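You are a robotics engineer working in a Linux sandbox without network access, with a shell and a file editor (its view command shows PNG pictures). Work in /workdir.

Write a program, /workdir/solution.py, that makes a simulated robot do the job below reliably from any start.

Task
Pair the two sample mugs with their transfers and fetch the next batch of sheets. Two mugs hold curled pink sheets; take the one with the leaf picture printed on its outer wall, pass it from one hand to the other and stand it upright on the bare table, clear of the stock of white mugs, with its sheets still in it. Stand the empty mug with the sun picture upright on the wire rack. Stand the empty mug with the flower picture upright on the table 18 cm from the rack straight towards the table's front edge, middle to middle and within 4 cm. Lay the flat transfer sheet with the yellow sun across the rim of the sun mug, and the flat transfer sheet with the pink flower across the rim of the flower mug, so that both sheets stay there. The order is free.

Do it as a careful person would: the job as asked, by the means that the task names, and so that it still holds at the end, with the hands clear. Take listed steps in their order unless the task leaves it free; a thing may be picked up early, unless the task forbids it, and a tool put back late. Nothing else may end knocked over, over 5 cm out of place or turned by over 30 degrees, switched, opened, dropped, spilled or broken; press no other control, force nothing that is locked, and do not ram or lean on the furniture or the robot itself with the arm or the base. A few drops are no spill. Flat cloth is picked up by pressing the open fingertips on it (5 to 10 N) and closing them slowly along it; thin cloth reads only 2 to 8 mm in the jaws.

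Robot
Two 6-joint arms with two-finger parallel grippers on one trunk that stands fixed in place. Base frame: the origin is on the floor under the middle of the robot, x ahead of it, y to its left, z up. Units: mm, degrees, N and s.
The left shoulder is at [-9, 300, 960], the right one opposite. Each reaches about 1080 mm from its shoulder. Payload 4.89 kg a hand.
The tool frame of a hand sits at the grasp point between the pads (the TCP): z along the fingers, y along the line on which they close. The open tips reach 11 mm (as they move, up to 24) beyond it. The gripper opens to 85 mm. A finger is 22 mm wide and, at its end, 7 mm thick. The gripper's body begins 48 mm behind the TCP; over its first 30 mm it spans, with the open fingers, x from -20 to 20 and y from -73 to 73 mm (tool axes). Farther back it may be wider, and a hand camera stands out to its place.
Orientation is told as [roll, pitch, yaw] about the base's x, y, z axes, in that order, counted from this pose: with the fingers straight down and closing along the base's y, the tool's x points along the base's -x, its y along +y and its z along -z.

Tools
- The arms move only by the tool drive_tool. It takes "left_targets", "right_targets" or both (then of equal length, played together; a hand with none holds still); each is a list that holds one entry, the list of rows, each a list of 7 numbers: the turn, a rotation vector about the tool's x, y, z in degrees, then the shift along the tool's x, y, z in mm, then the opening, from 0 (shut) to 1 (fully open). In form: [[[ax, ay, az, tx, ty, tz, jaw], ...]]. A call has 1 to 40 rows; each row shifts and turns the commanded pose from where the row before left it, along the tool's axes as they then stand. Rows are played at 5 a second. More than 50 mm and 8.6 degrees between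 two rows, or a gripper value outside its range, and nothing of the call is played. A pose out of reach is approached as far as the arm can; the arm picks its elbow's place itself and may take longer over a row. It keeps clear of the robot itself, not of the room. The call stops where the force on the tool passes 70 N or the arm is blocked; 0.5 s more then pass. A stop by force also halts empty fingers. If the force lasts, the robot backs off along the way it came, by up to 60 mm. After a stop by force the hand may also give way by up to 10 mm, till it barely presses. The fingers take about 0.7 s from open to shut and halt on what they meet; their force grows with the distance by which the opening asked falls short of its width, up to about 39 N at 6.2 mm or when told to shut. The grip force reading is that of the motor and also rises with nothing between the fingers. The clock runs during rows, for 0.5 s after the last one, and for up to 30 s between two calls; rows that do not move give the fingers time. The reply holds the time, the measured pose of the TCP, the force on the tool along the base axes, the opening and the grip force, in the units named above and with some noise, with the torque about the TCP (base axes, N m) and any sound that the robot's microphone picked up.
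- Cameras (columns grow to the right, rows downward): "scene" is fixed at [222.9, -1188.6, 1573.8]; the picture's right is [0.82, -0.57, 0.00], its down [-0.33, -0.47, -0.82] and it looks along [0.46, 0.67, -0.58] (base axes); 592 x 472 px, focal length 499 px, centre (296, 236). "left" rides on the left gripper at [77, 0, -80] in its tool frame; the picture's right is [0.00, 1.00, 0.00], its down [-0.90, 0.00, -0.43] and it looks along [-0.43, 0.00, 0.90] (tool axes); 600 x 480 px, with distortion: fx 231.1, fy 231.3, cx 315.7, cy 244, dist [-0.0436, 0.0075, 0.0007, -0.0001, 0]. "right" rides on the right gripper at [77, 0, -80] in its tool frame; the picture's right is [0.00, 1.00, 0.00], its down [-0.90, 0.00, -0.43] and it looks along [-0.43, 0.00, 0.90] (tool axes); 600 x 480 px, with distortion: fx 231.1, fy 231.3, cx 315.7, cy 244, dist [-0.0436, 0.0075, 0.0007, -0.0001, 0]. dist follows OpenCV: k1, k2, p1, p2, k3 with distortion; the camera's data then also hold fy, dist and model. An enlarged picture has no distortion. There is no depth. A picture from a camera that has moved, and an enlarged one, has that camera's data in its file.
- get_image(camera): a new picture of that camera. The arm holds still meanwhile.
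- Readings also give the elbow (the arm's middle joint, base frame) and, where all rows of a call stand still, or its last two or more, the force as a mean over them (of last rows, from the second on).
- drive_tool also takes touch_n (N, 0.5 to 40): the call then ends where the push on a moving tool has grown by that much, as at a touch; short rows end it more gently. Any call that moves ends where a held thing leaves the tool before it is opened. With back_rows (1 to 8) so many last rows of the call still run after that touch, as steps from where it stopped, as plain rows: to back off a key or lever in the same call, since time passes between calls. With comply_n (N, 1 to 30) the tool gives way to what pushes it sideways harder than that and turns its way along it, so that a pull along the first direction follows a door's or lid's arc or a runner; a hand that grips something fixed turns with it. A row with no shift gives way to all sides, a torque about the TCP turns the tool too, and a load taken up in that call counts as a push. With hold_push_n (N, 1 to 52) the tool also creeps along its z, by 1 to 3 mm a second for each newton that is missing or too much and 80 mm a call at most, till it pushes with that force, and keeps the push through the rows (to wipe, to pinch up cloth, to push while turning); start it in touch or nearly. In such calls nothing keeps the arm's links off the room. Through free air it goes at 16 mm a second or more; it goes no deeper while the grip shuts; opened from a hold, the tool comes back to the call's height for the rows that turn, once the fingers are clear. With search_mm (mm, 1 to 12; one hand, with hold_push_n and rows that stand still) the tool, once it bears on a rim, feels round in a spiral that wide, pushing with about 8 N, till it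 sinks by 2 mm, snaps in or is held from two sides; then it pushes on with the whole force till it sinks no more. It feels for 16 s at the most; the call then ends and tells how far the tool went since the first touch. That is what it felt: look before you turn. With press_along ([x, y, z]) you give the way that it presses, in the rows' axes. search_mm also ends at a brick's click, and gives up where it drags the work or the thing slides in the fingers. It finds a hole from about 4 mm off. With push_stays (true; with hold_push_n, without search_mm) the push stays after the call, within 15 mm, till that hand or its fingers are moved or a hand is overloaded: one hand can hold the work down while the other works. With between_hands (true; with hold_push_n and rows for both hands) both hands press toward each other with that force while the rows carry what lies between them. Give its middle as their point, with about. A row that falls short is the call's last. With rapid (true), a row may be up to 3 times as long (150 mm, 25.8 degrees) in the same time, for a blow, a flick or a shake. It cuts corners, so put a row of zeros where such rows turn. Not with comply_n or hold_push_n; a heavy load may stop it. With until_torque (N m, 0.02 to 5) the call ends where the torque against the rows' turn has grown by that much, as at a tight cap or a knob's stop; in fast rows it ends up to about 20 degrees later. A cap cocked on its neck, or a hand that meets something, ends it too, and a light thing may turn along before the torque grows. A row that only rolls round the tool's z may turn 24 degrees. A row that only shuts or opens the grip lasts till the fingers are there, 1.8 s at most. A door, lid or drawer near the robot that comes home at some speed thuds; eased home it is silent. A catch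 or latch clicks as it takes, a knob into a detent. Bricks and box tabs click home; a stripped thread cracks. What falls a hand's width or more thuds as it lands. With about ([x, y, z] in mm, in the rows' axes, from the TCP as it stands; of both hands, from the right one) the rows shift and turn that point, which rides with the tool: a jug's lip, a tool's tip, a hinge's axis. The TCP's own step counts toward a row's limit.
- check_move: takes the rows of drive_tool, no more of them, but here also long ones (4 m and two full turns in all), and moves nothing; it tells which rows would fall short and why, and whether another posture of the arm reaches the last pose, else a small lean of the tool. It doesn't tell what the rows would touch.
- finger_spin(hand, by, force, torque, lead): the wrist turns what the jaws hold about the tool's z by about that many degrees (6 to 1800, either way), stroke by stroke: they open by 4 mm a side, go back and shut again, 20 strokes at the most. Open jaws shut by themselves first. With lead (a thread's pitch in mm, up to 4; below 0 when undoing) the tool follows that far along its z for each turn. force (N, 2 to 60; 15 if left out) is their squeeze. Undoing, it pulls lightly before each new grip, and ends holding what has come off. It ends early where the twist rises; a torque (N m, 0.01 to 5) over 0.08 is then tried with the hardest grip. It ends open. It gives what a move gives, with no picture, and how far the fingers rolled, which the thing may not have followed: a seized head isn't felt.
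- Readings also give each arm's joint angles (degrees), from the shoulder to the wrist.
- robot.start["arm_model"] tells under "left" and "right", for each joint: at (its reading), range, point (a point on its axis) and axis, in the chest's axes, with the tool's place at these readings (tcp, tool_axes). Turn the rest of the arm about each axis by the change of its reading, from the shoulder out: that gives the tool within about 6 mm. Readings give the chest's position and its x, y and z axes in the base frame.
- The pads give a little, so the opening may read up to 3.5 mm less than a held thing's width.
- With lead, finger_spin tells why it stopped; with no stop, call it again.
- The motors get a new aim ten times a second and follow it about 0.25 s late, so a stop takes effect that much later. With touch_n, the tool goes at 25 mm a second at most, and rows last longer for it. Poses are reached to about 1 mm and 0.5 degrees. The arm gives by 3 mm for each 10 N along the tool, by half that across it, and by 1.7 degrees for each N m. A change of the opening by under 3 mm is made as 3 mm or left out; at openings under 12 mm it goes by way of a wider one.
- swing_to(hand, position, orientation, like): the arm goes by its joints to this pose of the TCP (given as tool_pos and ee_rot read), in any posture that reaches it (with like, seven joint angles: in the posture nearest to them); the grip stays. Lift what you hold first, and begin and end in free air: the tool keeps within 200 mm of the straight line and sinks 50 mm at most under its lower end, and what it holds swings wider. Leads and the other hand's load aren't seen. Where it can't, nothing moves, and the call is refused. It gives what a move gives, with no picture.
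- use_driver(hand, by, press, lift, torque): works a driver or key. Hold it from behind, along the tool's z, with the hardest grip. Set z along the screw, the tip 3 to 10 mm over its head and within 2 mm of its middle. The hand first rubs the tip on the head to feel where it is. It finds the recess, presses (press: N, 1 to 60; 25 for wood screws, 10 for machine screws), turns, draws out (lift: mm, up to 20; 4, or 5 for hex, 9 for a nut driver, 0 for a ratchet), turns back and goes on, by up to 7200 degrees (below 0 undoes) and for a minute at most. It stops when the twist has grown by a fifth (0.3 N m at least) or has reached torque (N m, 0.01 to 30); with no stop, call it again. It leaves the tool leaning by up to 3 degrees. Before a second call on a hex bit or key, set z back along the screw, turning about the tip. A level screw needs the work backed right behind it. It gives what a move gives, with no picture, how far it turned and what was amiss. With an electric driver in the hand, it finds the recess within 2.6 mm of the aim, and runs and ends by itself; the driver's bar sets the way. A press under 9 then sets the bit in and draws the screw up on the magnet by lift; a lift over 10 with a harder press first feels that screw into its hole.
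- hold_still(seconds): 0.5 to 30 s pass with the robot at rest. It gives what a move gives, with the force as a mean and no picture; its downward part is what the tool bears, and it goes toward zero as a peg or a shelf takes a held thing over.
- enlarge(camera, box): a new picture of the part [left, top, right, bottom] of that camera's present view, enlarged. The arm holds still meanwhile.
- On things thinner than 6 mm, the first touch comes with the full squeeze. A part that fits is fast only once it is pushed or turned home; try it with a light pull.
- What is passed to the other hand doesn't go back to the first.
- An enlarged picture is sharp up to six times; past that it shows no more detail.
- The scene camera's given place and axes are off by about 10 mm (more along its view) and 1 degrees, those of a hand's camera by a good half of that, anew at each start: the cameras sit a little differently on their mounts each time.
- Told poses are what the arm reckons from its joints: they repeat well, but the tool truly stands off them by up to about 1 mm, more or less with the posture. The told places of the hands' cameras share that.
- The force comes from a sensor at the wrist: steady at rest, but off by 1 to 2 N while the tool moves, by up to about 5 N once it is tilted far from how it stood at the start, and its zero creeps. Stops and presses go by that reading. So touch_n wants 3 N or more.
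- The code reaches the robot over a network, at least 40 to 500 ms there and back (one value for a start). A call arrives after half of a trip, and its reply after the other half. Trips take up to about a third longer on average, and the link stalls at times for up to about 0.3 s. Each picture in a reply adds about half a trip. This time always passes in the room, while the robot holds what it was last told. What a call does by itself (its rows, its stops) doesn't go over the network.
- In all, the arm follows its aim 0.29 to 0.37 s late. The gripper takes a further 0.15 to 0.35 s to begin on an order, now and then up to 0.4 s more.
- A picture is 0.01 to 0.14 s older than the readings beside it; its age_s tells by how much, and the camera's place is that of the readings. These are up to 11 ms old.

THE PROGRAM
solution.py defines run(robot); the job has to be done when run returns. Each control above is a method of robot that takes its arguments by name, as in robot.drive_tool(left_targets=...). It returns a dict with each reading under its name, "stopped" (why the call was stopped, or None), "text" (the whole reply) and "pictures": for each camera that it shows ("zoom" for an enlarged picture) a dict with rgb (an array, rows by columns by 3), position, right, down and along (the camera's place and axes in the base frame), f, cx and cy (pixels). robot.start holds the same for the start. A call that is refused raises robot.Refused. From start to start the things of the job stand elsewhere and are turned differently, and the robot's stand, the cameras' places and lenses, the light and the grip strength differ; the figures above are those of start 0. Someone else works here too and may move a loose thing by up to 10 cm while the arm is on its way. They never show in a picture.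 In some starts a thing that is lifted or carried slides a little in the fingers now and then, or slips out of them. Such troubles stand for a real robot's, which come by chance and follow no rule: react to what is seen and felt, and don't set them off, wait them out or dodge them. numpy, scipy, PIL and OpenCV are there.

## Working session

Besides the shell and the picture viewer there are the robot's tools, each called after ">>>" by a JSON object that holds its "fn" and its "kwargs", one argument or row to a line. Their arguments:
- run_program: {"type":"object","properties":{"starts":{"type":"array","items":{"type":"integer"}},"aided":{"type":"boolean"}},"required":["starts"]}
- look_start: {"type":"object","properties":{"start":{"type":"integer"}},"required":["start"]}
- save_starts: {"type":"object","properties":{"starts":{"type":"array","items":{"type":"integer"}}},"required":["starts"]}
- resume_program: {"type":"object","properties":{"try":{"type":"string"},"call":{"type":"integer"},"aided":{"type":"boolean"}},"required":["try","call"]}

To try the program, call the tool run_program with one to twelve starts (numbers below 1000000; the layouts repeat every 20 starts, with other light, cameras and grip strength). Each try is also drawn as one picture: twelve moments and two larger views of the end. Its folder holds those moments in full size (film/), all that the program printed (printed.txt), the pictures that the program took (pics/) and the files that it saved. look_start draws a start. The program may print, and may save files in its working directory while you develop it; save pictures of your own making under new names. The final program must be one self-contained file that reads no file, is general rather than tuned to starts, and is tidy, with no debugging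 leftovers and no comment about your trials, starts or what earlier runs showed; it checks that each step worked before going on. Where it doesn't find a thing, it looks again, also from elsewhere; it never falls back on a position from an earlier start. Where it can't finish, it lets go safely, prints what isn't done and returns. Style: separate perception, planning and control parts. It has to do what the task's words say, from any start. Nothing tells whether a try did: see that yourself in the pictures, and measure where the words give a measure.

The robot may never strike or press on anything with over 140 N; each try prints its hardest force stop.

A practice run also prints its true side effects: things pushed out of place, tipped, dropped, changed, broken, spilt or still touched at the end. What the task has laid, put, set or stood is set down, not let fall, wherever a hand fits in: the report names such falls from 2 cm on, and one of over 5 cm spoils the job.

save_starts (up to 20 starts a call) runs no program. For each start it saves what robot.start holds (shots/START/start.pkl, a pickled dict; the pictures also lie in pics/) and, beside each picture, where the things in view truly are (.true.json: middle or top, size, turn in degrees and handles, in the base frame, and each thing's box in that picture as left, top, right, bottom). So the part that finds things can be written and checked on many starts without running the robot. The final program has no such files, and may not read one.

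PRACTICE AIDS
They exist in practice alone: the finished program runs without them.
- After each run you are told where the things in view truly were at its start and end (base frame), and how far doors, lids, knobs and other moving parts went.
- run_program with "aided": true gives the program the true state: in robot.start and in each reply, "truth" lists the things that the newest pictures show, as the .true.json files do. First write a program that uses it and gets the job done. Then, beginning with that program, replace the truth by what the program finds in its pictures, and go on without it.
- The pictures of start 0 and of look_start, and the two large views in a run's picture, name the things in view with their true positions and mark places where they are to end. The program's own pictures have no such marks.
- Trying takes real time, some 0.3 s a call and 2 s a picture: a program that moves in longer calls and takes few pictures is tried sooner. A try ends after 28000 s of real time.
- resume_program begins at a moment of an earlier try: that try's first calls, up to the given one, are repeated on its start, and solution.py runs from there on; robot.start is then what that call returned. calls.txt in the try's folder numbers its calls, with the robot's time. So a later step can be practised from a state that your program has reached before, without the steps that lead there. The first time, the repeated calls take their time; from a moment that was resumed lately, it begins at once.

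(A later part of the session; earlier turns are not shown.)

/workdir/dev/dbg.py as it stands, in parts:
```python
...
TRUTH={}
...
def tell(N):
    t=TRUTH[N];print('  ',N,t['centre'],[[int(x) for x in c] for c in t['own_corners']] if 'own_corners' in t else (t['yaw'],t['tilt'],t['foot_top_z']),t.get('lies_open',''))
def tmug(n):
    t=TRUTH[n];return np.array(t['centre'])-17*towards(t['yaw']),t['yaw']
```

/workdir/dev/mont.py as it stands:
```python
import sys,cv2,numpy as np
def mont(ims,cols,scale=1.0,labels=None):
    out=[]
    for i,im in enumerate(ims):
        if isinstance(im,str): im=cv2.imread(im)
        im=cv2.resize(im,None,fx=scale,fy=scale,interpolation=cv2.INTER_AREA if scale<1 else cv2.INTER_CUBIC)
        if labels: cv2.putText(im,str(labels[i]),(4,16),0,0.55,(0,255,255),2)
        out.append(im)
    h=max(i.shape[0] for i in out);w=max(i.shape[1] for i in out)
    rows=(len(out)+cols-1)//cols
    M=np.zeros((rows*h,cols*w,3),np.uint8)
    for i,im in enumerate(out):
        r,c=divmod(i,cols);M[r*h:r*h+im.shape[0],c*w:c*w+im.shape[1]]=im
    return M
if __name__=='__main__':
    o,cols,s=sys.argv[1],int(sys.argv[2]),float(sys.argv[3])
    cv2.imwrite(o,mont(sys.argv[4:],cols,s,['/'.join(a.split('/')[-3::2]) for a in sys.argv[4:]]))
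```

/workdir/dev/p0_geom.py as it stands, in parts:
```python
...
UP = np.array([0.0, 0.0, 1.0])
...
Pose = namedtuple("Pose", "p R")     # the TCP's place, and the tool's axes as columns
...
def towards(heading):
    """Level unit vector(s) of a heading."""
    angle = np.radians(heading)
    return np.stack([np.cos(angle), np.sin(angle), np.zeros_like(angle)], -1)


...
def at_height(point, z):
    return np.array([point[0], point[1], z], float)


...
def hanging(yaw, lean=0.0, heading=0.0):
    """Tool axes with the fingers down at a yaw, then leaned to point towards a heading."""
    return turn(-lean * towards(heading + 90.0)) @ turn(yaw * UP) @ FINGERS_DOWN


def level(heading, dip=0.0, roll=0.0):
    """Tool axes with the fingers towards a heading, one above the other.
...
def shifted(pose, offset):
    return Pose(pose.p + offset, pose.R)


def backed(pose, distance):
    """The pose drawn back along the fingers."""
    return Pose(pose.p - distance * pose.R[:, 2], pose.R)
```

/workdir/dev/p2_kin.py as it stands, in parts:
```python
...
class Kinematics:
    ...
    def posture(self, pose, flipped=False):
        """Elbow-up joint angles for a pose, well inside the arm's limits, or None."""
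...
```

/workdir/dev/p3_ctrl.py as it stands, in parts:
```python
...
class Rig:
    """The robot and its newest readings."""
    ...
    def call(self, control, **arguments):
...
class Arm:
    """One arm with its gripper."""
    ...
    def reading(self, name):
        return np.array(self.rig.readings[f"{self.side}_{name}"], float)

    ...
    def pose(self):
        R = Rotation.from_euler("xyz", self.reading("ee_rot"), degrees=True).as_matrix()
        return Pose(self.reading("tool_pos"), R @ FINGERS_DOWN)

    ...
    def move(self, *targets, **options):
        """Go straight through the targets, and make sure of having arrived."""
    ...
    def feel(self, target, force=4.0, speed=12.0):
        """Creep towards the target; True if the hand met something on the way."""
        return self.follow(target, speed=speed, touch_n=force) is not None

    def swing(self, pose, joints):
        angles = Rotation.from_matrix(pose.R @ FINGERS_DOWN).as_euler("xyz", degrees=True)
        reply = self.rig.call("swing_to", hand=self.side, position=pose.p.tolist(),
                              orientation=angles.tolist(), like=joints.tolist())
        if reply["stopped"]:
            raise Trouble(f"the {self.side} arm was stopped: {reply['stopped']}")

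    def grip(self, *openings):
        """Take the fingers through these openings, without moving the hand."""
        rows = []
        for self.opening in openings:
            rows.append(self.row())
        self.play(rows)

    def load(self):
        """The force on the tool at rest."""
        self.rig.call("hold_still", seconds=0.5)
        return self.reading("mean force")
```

>>> {"fn": "run_program", "kwargs": {
  "starts": [10],
  "aided": true
}}

```text
start 10: the program ran to its end; ended at 201 s after 111 calls; force stops 0; side effects: none; picture: runs/007_start10/film.png
truly, at the start (base frame, mm): leaf holder mug middle [856.0, -875.0, 903.0], turned 128.0 degrees; work table top [736.0, 255.0, 760.0], turned -90.0 degrees; sun mug middle [679.0, -395.0, 808.0], turned -172.0 degrees; cooling rack top [792.0, -68.0, 780.0], turned -90.0 degrees; sun transfer sheet middle [520.0, -400.0, 760.0], its own corners [[469.0, -361.0, 760.0], [478.0, -449.0, 760.0], [571.0, -439.0, 760.0], [562.0, -351.0, 760.0]], 100% lying open; flower mug middle [897.0, -410.0, 808.0], turned 0.0 degrees; flower transfer sheet middle [510.0, -260.0, 760.0], its own corners [[470.0, -210.0, 760.0], [457.0, -297.0, 760.0], [550.0, -310.0, 760.0], [563.0, -223.0, 760.0]], 100% lying open; wire cooling rack middle [792.0, -68.0, 770.0], turned -90.0 degrees; blank mug middle [534.0, -746.0, 808.0], turned -49.0 degrees; blank mug middle [524.0, -831.0, 808.0], turned -138.0 degrees; blank mug middle [513.0, -915.0, 808.0], turned -121.0 degrees; blank mug middle [532.0, -661.0, 808.0], turned -53.0 degrees; tape strip middle [632.0, -826.0, 934.0], its own corners [[619.0, -803.0, 932.0], [610.0, -811.0, 932.0], [645.0, -849.0, 937.0], [654.0, -841.0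, 937.0]], 100% lying open
truly, at the end (base frame, mm): leaf holder mug middle [856.0, -875.0, 903.0], turned 128.0 degrees; sun mug middle [787.0, -86.0, 828.0], turned -109.0 degrees; cooling rack top [792.0, -68.0, 780.0], turned -90.0 degrees; sun transfer sheet middle [795.0, -67.0, 876.0], its own corners [[735.0, -43.0, 875.0], [767.0, -125.0, 875.0], [854.0, -91.0, 875.0], [823.0, -9.0, 875.0]], 100% lying open; flower mug middle [630.0, -69.0, 808.0], turned 0.0 degrees; flower transfer sheet middle [613.0, -64.0, 856.0], its own corners [[551.0, -48.0, 855.0], [593.0, -126.0, 855.0], [676.0, -80.0, 855.0], [633.0, -3.0, 855.0]], 100% lying open; leaf transfer sheet middle [876.0, -900.0, 910.0], its own corners [[895.0, -867.0, 863.0], [840.0, -912.0, 863.0], [840.0, -913.0, 957.0], [895.0, -867.0, 957.0]], 6% lying open; leaf transfer sheet middle [880.0, -902.0, 910.0], its own corners [[895.0, -867.0, 863.0], [846.0, -918.0, 863.0], [846.0, -918.0, 957.0], [895.0, -867.0, 957.0]], 5% lying open; hills transfer sheet middle [871.0, -893.0, 910.0], its own corners [[885.0, -858.0, 863.0], [838.0, -911.0, 863.0], [838.0, -911.0, 957.0], [885.0, -858.0, 957.0]], 6% lying open; hills holder mug middle [783.0, -888.0, 903.0], turned -106.0 degrees; hills transfer sheet middle [781.0, -856.0, 910.0], its own corners [[755.0, -884.0, 863.0], [819.0, -853.0, 863.0], [819.0, -853.0, 957.0], [755.0, -884.0, 957.0]], 5% lying open; tape strip middle [721.0, -921.0, 902.0], its own corners [[730.0, -921.0, 923.0], [721.0, -930.0, 923.0], [709.0, -917.0, 882.0], [718.0, -909.0, 882.0]], 51% lying open; blank mug middle [839.0, -779.0, 903.0], turned 125.0 degrees; blank mug middle [921.0, -791.0, 903.0], turned 122.0 degrees; tape roll middle [692.0, -890.0, 920.0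], turned to 3.3 degrees (shut 0.0, open 360.0); blank mug middle [756.0, -779.0, 903.0], turned 133.0 degrees
truly, parts that move: brown gift box lid turns from 0 (shut) to 125 (open) degrees: -0 at the start, -0 to -0 on the way, -0 at the end; tape roll turns from 0 (shut) to 360 (open) degrees: 3.3 at the start, 3.3 to 3.3 on the way, 3.3 at the end
[-24.   -2.5   0.  119.4   9.3 -57.4  80.3]
weight [ 0.2 -0.3 -3.9] 5.6
   sun mug [678.0, -394.0, 841.0] (-174.0, 0, [793.0, 889.0]) 
   sun mug [785.0, -83.0, 839.0] (-108.0, 1, [790.0, 887.0]) 
touch True [0.1 0.  2.2]
   sun mug [786.0, -85.0, 828.0] (-109.0, 0, [780.0, 875.0]) 
weight [-0.3  0.4 -3.9] 5.9
   flower mug [896.0, -411.0, 841.0] (0.0, 1, [792.0, 889.0]) 
   flower mug [630.0, -66.0, 841.0] (0.0, 0, [793.0, 889.0]) 
touch True [ 0.3 -0.3  0.4]
   flower mug [629.0, -68.0, 808.0] (0.0, 0, [760.0, 855.0]) 
   flower transfer sheet [385.0, -199.0, 760.0] [[338, -154, 757], [337, -242, 757], [431, -243, 760], [432, -155, 760]] 1.0
sheet grip 1.7
   flower transfer sheet [612.0, -62.0, 937.0] [[551, -48, 943], [594, -124, 931], [670, -72, 913], [630, -1, 945]] 1.0
   flower transfer sheet [626.0, -70.0, 870.0] [[565, -56, 877], [608, -132, 864], [685, -80, 846], [644, -9, 878]] 1.0
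   flower transfer sheet [613.0, -64.0, 856.0] [[551, -48, 857], [593, -126, 855], [676, -81, 855], [634, -3, 855]] 1.0
   flower transfer sheet [613.0, -64.0, 856.0] [[551, -48, 855], [593, -126, 855], [676, -80, 855], [633, -3, 855]] 1.0
[612. -68. 857.] -56.48437227358486 [ 13.1  32.2   0.  125.7  68.  -46.7  90.3]
   sun transfer sheet [386.0, -199.0, 760.0] [[339, -155, 757], [339, -243, 757], [433, -244, 760], [433, -156, 760]] 1.0
sheet grip 1.3
   sun transfer sheet [794.0, -63.0, 935.0] [[736, -42, 942], [768, -122, 931], [850, -81, 910], [819, -5, 940]] 1.0
   sun transfer sheet [805.0, -73.0, 891.0] [[747, -51, 897], [779, -132, 886], [862, -91, 867], [831, -14, 896]] 1.0
   sun transfer sheet [795.0, -67.0, 876.0] [[735, -43, 876], [768, -125, 875], [855, -90, 875], [823, -9, 875]] 1.0
   sun transfer sheet [795.0, -67.0, 876.0] [[735, -43, 875], [767, -125, 875], [854, -91, 875], [823, -9, 875]] 1.0
[791.5 -68.9 877. ] -64 [  5.8  44.5   0.   92.3  46.9 -31.9  90. ]
LEAF 100
[-44.6  41.8   0.   55.9 122.9  77.8 156.1]
```

```bash
cd /workdir
mkdir -p data && cp -r runs/007_start10/pics data/007 && ls runs/007_start10 && ls data/007/*.png | xargs -n1 basename | tr '\n' ' '; python3 dev/mont.py v/a.png 3 0.8 $(ls data/007/*.png | grep -v 000_ | head -6); python3 dev/mont.py v/b.png 3 0.9 $(ls data/007/*.png | tail -6)
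```

```text
calls.txt
film
film.png
log.txt
pics
printed.txt
solution.py
000_left.png 000_right.png 000_scene.png 005_right.png 007_right.png 010_right.png 012_right.png 015_right.png 017_right.png 020_right.png 029_right.png 031_right.png 039_right.png 041_right.png 050_right.png 053_right.png 060_right.png 063_right.png 070_right.png 076_left.png 082_left.png 085_left.png 087_left.png 091_left.png 094_right.png 102_right.png 107_left.png 113_left.png 115_left.png 118_left.png 121_left.png 125_right.png 128_right.png 130_right.png 134_right.png 136_right.png 137_zoom.png 
```

View /workdir/v/a.png

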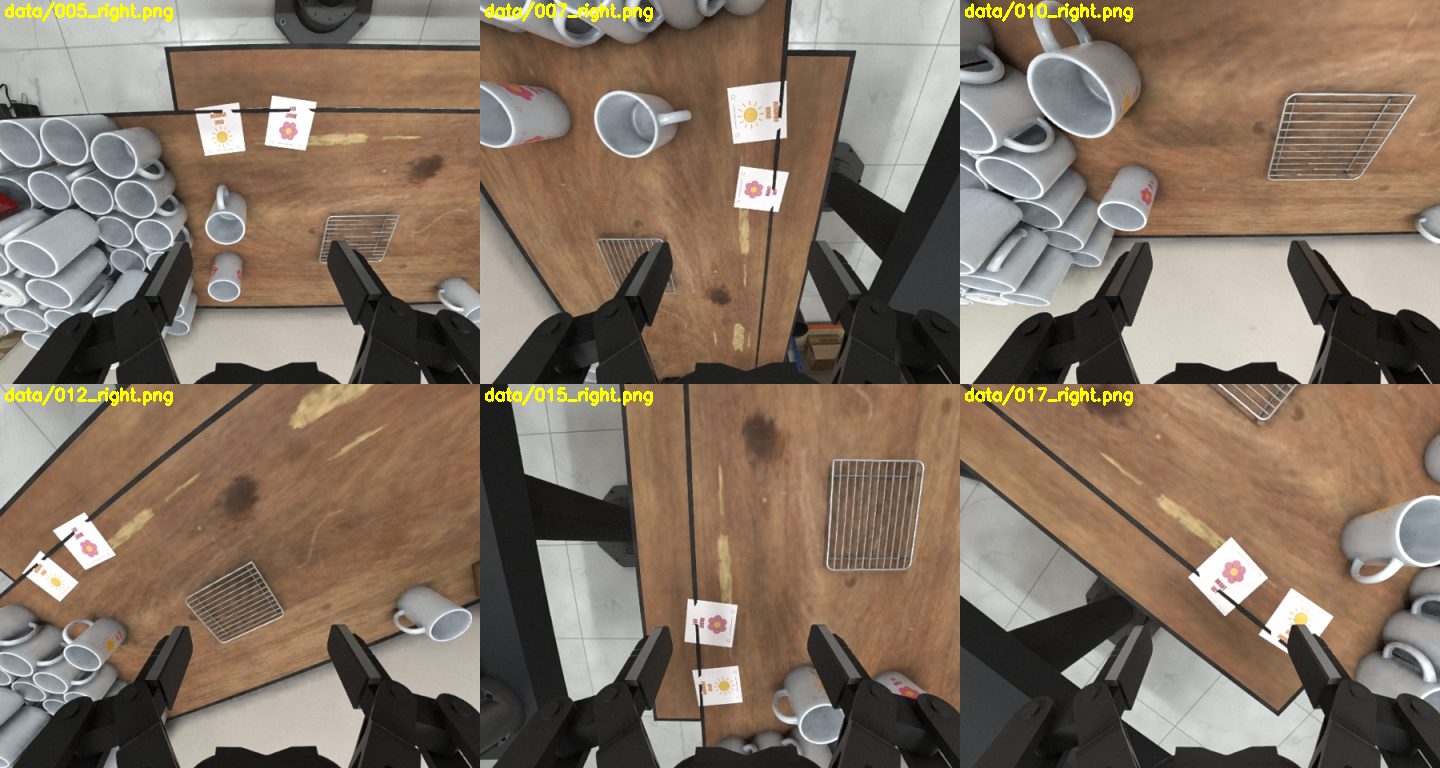

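View /workdir/v/b.png

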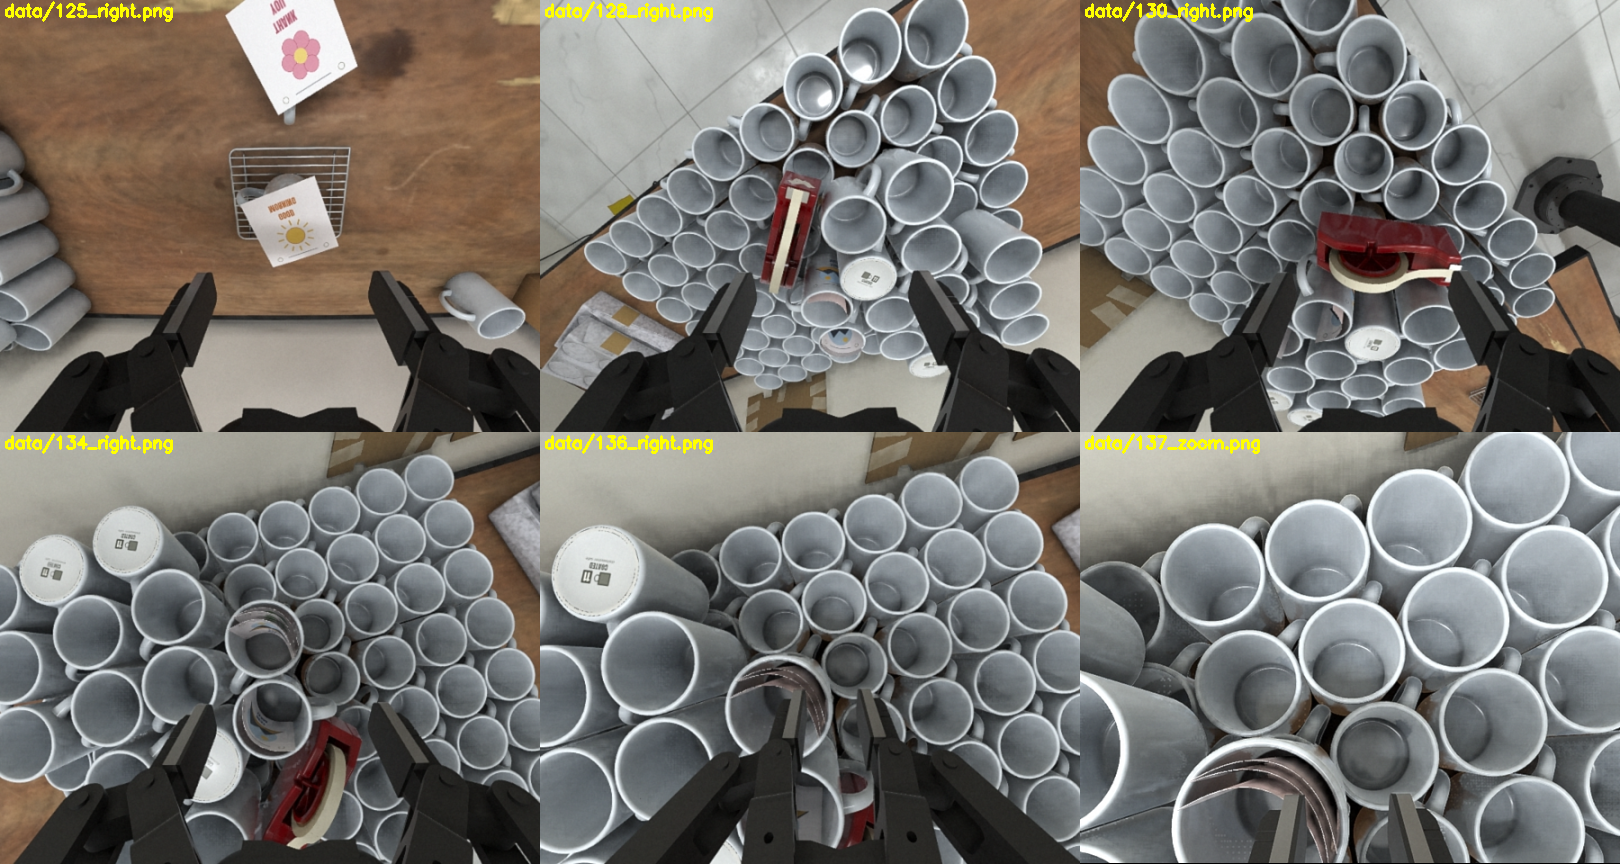

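```bash
cd /workdir
cat > dev/e7.py <<'E'
def run(robot):
    for t in robot.start['truth']: TRUTH[t['name']]=t
    T=TRUTH;rig=Rig(robot);L=Arm(rig,'left');Rr=Arm(rig,'right');N='leaf holder mug'
    P=lambda p,R:Pose(np.array(p,float),R)
    pic=lambda c:rig.call('get_image',camera=c)
    def look(p,R,**k): Rr.move(P(p,R),settle=1,**k);return pic('right')
    out=lambda h,lean:hanging(h+180,lean,h)
    edge=T['work table']['top'][0]-361
    PARK=P([620,380,1050],level(-10,15))
    L.swing(PARK,L.kinematics.posture(PARK,True))
    Rr.move(P(at_height(Rr.pose.p,1100),Rr.pose.R))
    look([560,-300,1080],hanging(0))
    look([560,-330,1020],hanging(80))
    look([760,-200,1020],hanging(0,10,0))
    look([680,50,1050],hanging(-30))
    look([560,-200,1000],hanging(-90,-15,-90))
    look([480,-260,960],hanging(-140,20,40))
    Rr.move(P([520,-330,1080],hanging(-140,20,40)))
    look([700,-760,1100],out(-10,25))
    look([730,-900,1060],out(-20,30))
    look([720,-1030,1040],out(-30,35))
    c,yaw=tmug(N);h=-25;R=out(h,28);G=P(at_height(c,939),R)
    look(G.p+[0,0,75]-35*towards(h),R);rig.call('enlarge',camera='right',box=[190,90,440,290])
    Rr.move(shifted(G,40*UP),speed=60,settle=1);pic('right')
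    print('touch',Rr.feel(G,4,20),Rr.pose.p-G.p);f0=Rr.load();pic('right');tell(N)
    Rr.grip(70,0);print(Rr.width,Rr.load()-f0)
    print('touch',Rr.feel(shifted(G,20*UP),12,20),Rr.load()-f0);tell(N)
    Rr.move(shifted(G,125*UP),speed=70);pic('right');tell(N)
    S=np.array([edge+220,40,790+83.5]);hr=120;hl=-58
    Rr.move(P([520,-330,1064],out(40,28)),P(at_height(S,1000),out(hr,28)),P(S,out(hr,28)),speed=150,spin_speed=30);pic('right');tell(N)
    z=towards(hl)
    def side(h,dip):
        z=level(h,dip)[:,2];y=towards(h-90);return np.column_stack([np.cross(y,z),y,z])
    RL=side(hl,15);print(RL[:,0]);H=P(at_height(S,790+36),RL)
    L.move(P(at_height(S-150*z,950),RL),P(H.p-90*z,RL),settle=1);pic('left');print(L.reading('joint angles'))
    L.move(P(H.p-50*z,RL),speed=60,settle=1);pic('left')
    print('touch',L.feel(H,4,20),L.pose.p-H.p);pic('left');pic('right');f0=L.load()
    b=rig.call('enlarge',camera='scene',box=[100,100,340,290])
    L.grip(70,0);print(L.width,L.load()-f0)
    Rr.grip(85,85);print(L.load()-f0);tell(N)
    Rr.move(backed(Rr.pose,60),speed=40);Rr.move(P([500,-250,1050],out(90,20)));pic('left');tell(N)
    D=P([edge+400,280,H.p[2]],side(-25,15))
    L.move(D,speed=120,spin_speed=25);L.move(shifted(D,-22*UP),speed=40)
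    print('touch',L.feel(shifted(D,-40*UP)),L.pose.p-D.p)
    L.grip(85,85);L.move(P(L.pose.p-70*towards(-25),D.R),speed=40);pic('left');tell(N)
    L.move(shifted(L.pose,120*UP),PARK)
E
cat dev/p0_geom.py dev/p2_kin.py dev/p3_ctrl.py dev/dbg.py dev/e7.py > solution.py
```

```text
(no output)
```

>>> {"fn": "run_program", "kwargs": {
  "starts": [19],
  "aided": true
}}

```text
start 19: the program ran to its end; ended at 99 s after 61 calls; force stops 0; side effects: none; picture: runs/008_start19/film.png
truly, at the start (base frame, mm): leaf holder mug middle [856.0, -825.0, 903.0], turned 128.0 degrees; work table top [736.0, 305.0, 760.0], turned -90.0 degrees; sun mug middle [685.0, -331.0, 808.0], turned 74.0 degrees; cooling rack top [789.0, -155.0, 780.0], turned -90.0 degrees; sun transfer sheet middle [520.0, -350.0, 760.0], its own corners [[469.0, -311.0, 760.0], [478.0, -399.0, 760.0], [571.0, -389.0, 760.0], [562.0, -301.0, 760.0]], 100% lying open; flower mug middle [897.0, -360.0, 808.0], turned 0.0 degrees; flower transfer sheet middle [510.0, -210.0, 760.0], its own corners [[470.0, -160.0, 760.0], [457.0, -247.0, 760.0], [550.0, -260.0, 760.0], [563.0, -173.0, 760.0]], 100% lying open; blank mug middle [698.0, -650.0, 903.0], turned -45.0 degrees; blank mug middle [642.0, -493.0, 808.0], turned 45.0 degrees; blank mug middle [560.0, -507.0, 808.0], turned 44.0 degrees; blank mug middle [634.0, -575.0, 808.0], turned 44.0 degrees; blank mug middle [725.0, -480.0, 808.0], turned 39.0 degrees; blank mug middle [777.0, -667.0, 903.0], turned -60.0 degrees; blank mug middle [674.0, -707.0, 903.0], turned 123.0 degrees; blank mug middle [693.0, -587.0, 808.0], turned -128.0 degrees; blank mug middle [853.0, -574.0, 903.0], turned -60.0 degrees
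truly, at the end (base frame, mm): leaf holder mug middle [787.0, 265.0, 808.0], turned -56.0 degrees; work table top [736.0, 305.0, 760.0], turned -90.0 degrees; sun mug middle [685.0, -331.0, 808.0], turned 74.0 degrees; cooling rack top [789.0, -155.0, 780.0], turned -90.0 degrees; sun transfer sheet middle [520.0, -350.0, 760.0], its own corners [[469.0, -311.0, 760.0], [478.0, -399.0, 760.0], [571.0, -389.0, 760.0], [562.0, -301.0, 760.0]], 100% lying open; flower mug middle [897.0, -360.0, 808.0], turned 0.0 degrees; flower transfer sheet middle [510.0, -210.0, 760.0], its own corners [[470.0, -160.0, 760.0], [457.0, -247.0, 760.0], [550.0, -260.0, 760.0], [563.0, -173.0, 760.0]], 100% lying open; leaf transfer sheet middle [764.0, 293.0, 815.0], its own corners [[747.0, 260.0, 767.0], [797.0, 309.0, 767.0], [800.0, 307.0, 861.0], [748.0, 258.0, 861.0]], 8% lying open; leaf transfer sheet middle [769.0, 290.0, 815.0], its own corners [[747.0, 259.0, 767.0], [804.0, 302.0, 767.0], [806.0, 300.0, 861.0], [749.0, 258.0, 861.0]], 8% lying open; hills transfer sheet middle [771.0, 285.0, 815.0], its own corners [[755.0, 251.0, 767.0], [805.0, 302.0, 767.0], [807.0, 300.0, 861.0], [757.0, 249.0, 861.0]], 8% lying open; blank mug middle [560.0, -507.0, 808.0], turned 44.0 degrees; blank mug middle [642.0, -493.0, 808.0], turned 45.0 degrees; blank mug middle [725.0, -480.0, 808.0], turned 39.0 degrees; wire cooling rack middle [789.0, -155.0, 770.0], turned -90.0 degrees; blank mug middle [532.0, -611.0, 808.0], turned -53.0 degrees; blank mug middle [634.0, -575.0, 808.0], turned 44.0 degrees
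truly, parts that move: tape roll turns from 0 (shut) to 360 (open) degrees: 3.3 at the start, 3.3 to 3.3 on the way, 3.3 at the end; brown gift box lid turns from 0 (shut) to 125 (open) degrees: -0 at the start, -0 to -0 on the way, -0 at the end
touch False [ 0.4 -0.3  0.3]
   leaf holder mug [856.0, -825.0, 903.0] (128.0, 0, [855.0, 951.0]) 
79.2 [-0.2  0.   0.1]
touch False [-0.1  0.1 -4.3]
   leaf holder mug [856.0, -824.0, 922.0] (127.0, 0, [874.0, 970.0]) 
   leaf holder mug [856.0, -825.0, 1028.0] (128.0, 1, [980.0, 1077.0]) 
   leaf holder mug [599.0, 24.0, 839.0] (-88.0, 1, [791.0, 887.0]) 
[ 0.1 -0.2  1. ]
[ -4.5  31.3   0.  121.   32.2 -31.1 -26.4]
touch False [-0.5 -0.1 -0.3]
78.9 [ 1.8  3.5 -0.2]
[-0.4 -0.7 -0.1]
   leaf holder mug [597.0, 20.0, 838.0] (-89.0, 1, [789.0, 886.0]) 
   leaf holder mug [596.0, 20.0, 838.0] (-89.0, 1, [789.0, 886.0]) 
touch True [  0.2   0.1 -31.2]
   leaf holder mug [787.0, 265.0, 808.0] (-56.0, 0, [760.0, 855.0])
```

```bash
cd /workdir
cp -r runs/008_start19/pics data/008; sed -n '/w=79/,$p' runs/008_start19/log.txt | grep -v get_image | cut -c1-150 | tail -22 | head -18; ls data/008/*.png | xargs -n1 basename | tr '\n' ' '; python3 dev/mont.py v/a.png 3 0.9 $(ls data/008/*.png | grep -v 000_ | sed -n '7,12p'); python3 dev/mont.py v/b.png 4 0.6 $(ls data/008/*.png | grep -v 000_ | sed -n '13,24p')
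```

```text
36 t=56.7 r p=[597.9, 40.8, 990.8] r=[0.1, 28.4, -60.3] F=[0.0, 0.5, -3.2] M=[-0.08, 0.04, 0.03] w=79.2 g=33.9 
37 t=58.3 r p=[597.6, 40.8, 875.2] r=[0.1, 28.4, -60.4] F=[-0.2, 0.4, -3.6] M=[-0.04, 0.03, 0.01] w=79.2 g=33.9 
39 t=63.5 l p=[546.1, 115.5, 826.6] r=[0.1, 75.0, 122.1] F=[0.8, -0.2, 4.0] M=[0.51, 0.18, -0.11] w=85.2 g=0.0 
41 t=65.4 l p=[569.4, 82.6, 826.2] r=[0.1, 75.0, 122.2] F=[1.5, -0.3, 2.5] M=[0.34, 0.11, -0.2] w=85.2 g=0.1 
43 t=69.2 l p=[594.5, 39.9, 825.7] r=[0.2, 75.0, 122.2] F=[1.8, 0.4, 3.4] M=[0.46, 0.16, -0.16] w=85.2 g=0.1 
46 t=70.4 l p=[594.5, 39.9, 825.8] r=[0.1, 75.0, 122.2] F=[2.16, 0.51, 3.22] M=[0.45, 0.17, -0.2] w=85.2 g=0.1 
46 t=70.4 r p=[597.5, 40.8, 875.4] r=[0.0, 28.4, -60.4] F=[-0.79, -1.15, -3.61] M=[0.02, 0.1, -0.02] w=79.2 g=33.3 
47 enlarge {'camera': 'scene', 'box': [100, 100, 340, 290]}
48 t=72.0 l p=[596.0, 40.9, 825.9] r=[-0.1, 75.0, 122.2] F=[3.57, 2.81, 3.15] M=[0.41, 0.12, 0.05] w=78.9 g=33.6 
49 t=73.0 l p=[596.0, 40.9, 825.9] r=[-0.1, 75.0, 122.2] F=[3.91, 4.0, 3.05] M=[0.4, 0.09, -0.07] w=78.9 g=33.3 
49 t=73.0 r p=[597.1, 39.7, 875.1] r=[-0.5, 28.2, -60.9] F=[-2.5, -4.26, -3.59] M=[-0.25, 0.2, -0.1] w=79.2 g=33.8 
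50 t=75.1 r p=[596.6, 39.0, 875.1] r=[-0.6, 28.2, -61.1] F=[-0.31, -0.38, -1.57] M=[-0.04, 0.05, -0.01] w=85.2 g=0.1 
51 t=76.1 l p=[594.8, 39.7, 824.5] r=[-0.1, 74.9, 121.9] F=[1.74, -0.21, 3.13] M=[0.43, 0.15, -0.22] w=78.9 g=33.2 
51 t=76.1 r p=[596.6, 39.0, 875.0] r=[-0.6, 28.2, -61.1] F=[0.11, 0.19, -0.68] M=[-0.02, 0.1, 0.0] w=85.2 g=0.0 
52 t=78.8 r p=[611.8, 16.3, 927.4] r=[0.2, 28.1, -60.3] F=[-0.8, 0.4, -0.7] M=[-0.04, -0.02, -0.05] w=85.2 g=0.0 
53 t=81.2 r p=[501.1, -249.5, 1051.4] r=[0.1, 20.2, -89.9] F=[0.1, -0.4, -0.9] M=[0.08, 0.05, 0.0] w=85.2 g=0.0 
55 t=85.8 l p=[775.1, 279.2, 826.1] r=[0.7, 74.9, 155.6] F=[0.9, -0.3, 2.9] M=[0.23, 0.33, -0.02] w=78.9 g=33.8 
56 t=87.4 l p=[775.2, 280.1, 804.2] r=[0.7, 74.9, 155.6] F=[0.6, -0.3, 3.3] M=[0.23, 0.37, -0.02] w=78.9 g=33.4 
000_left.png 000_right.png 000_scene.png 005_right.png 007_right.png 010_right.png 012_right.png 015_right.png 017_right.png 021_right.png 023_right.png 025_right.png 028_right.png 029_zoom.png 031_right.png 035_right.png 042_right.png 046_right.png 049_left.png 051_left.png 054_left.png 055_right.png 057_zoom.png 066_left.png 074_left.png 
```

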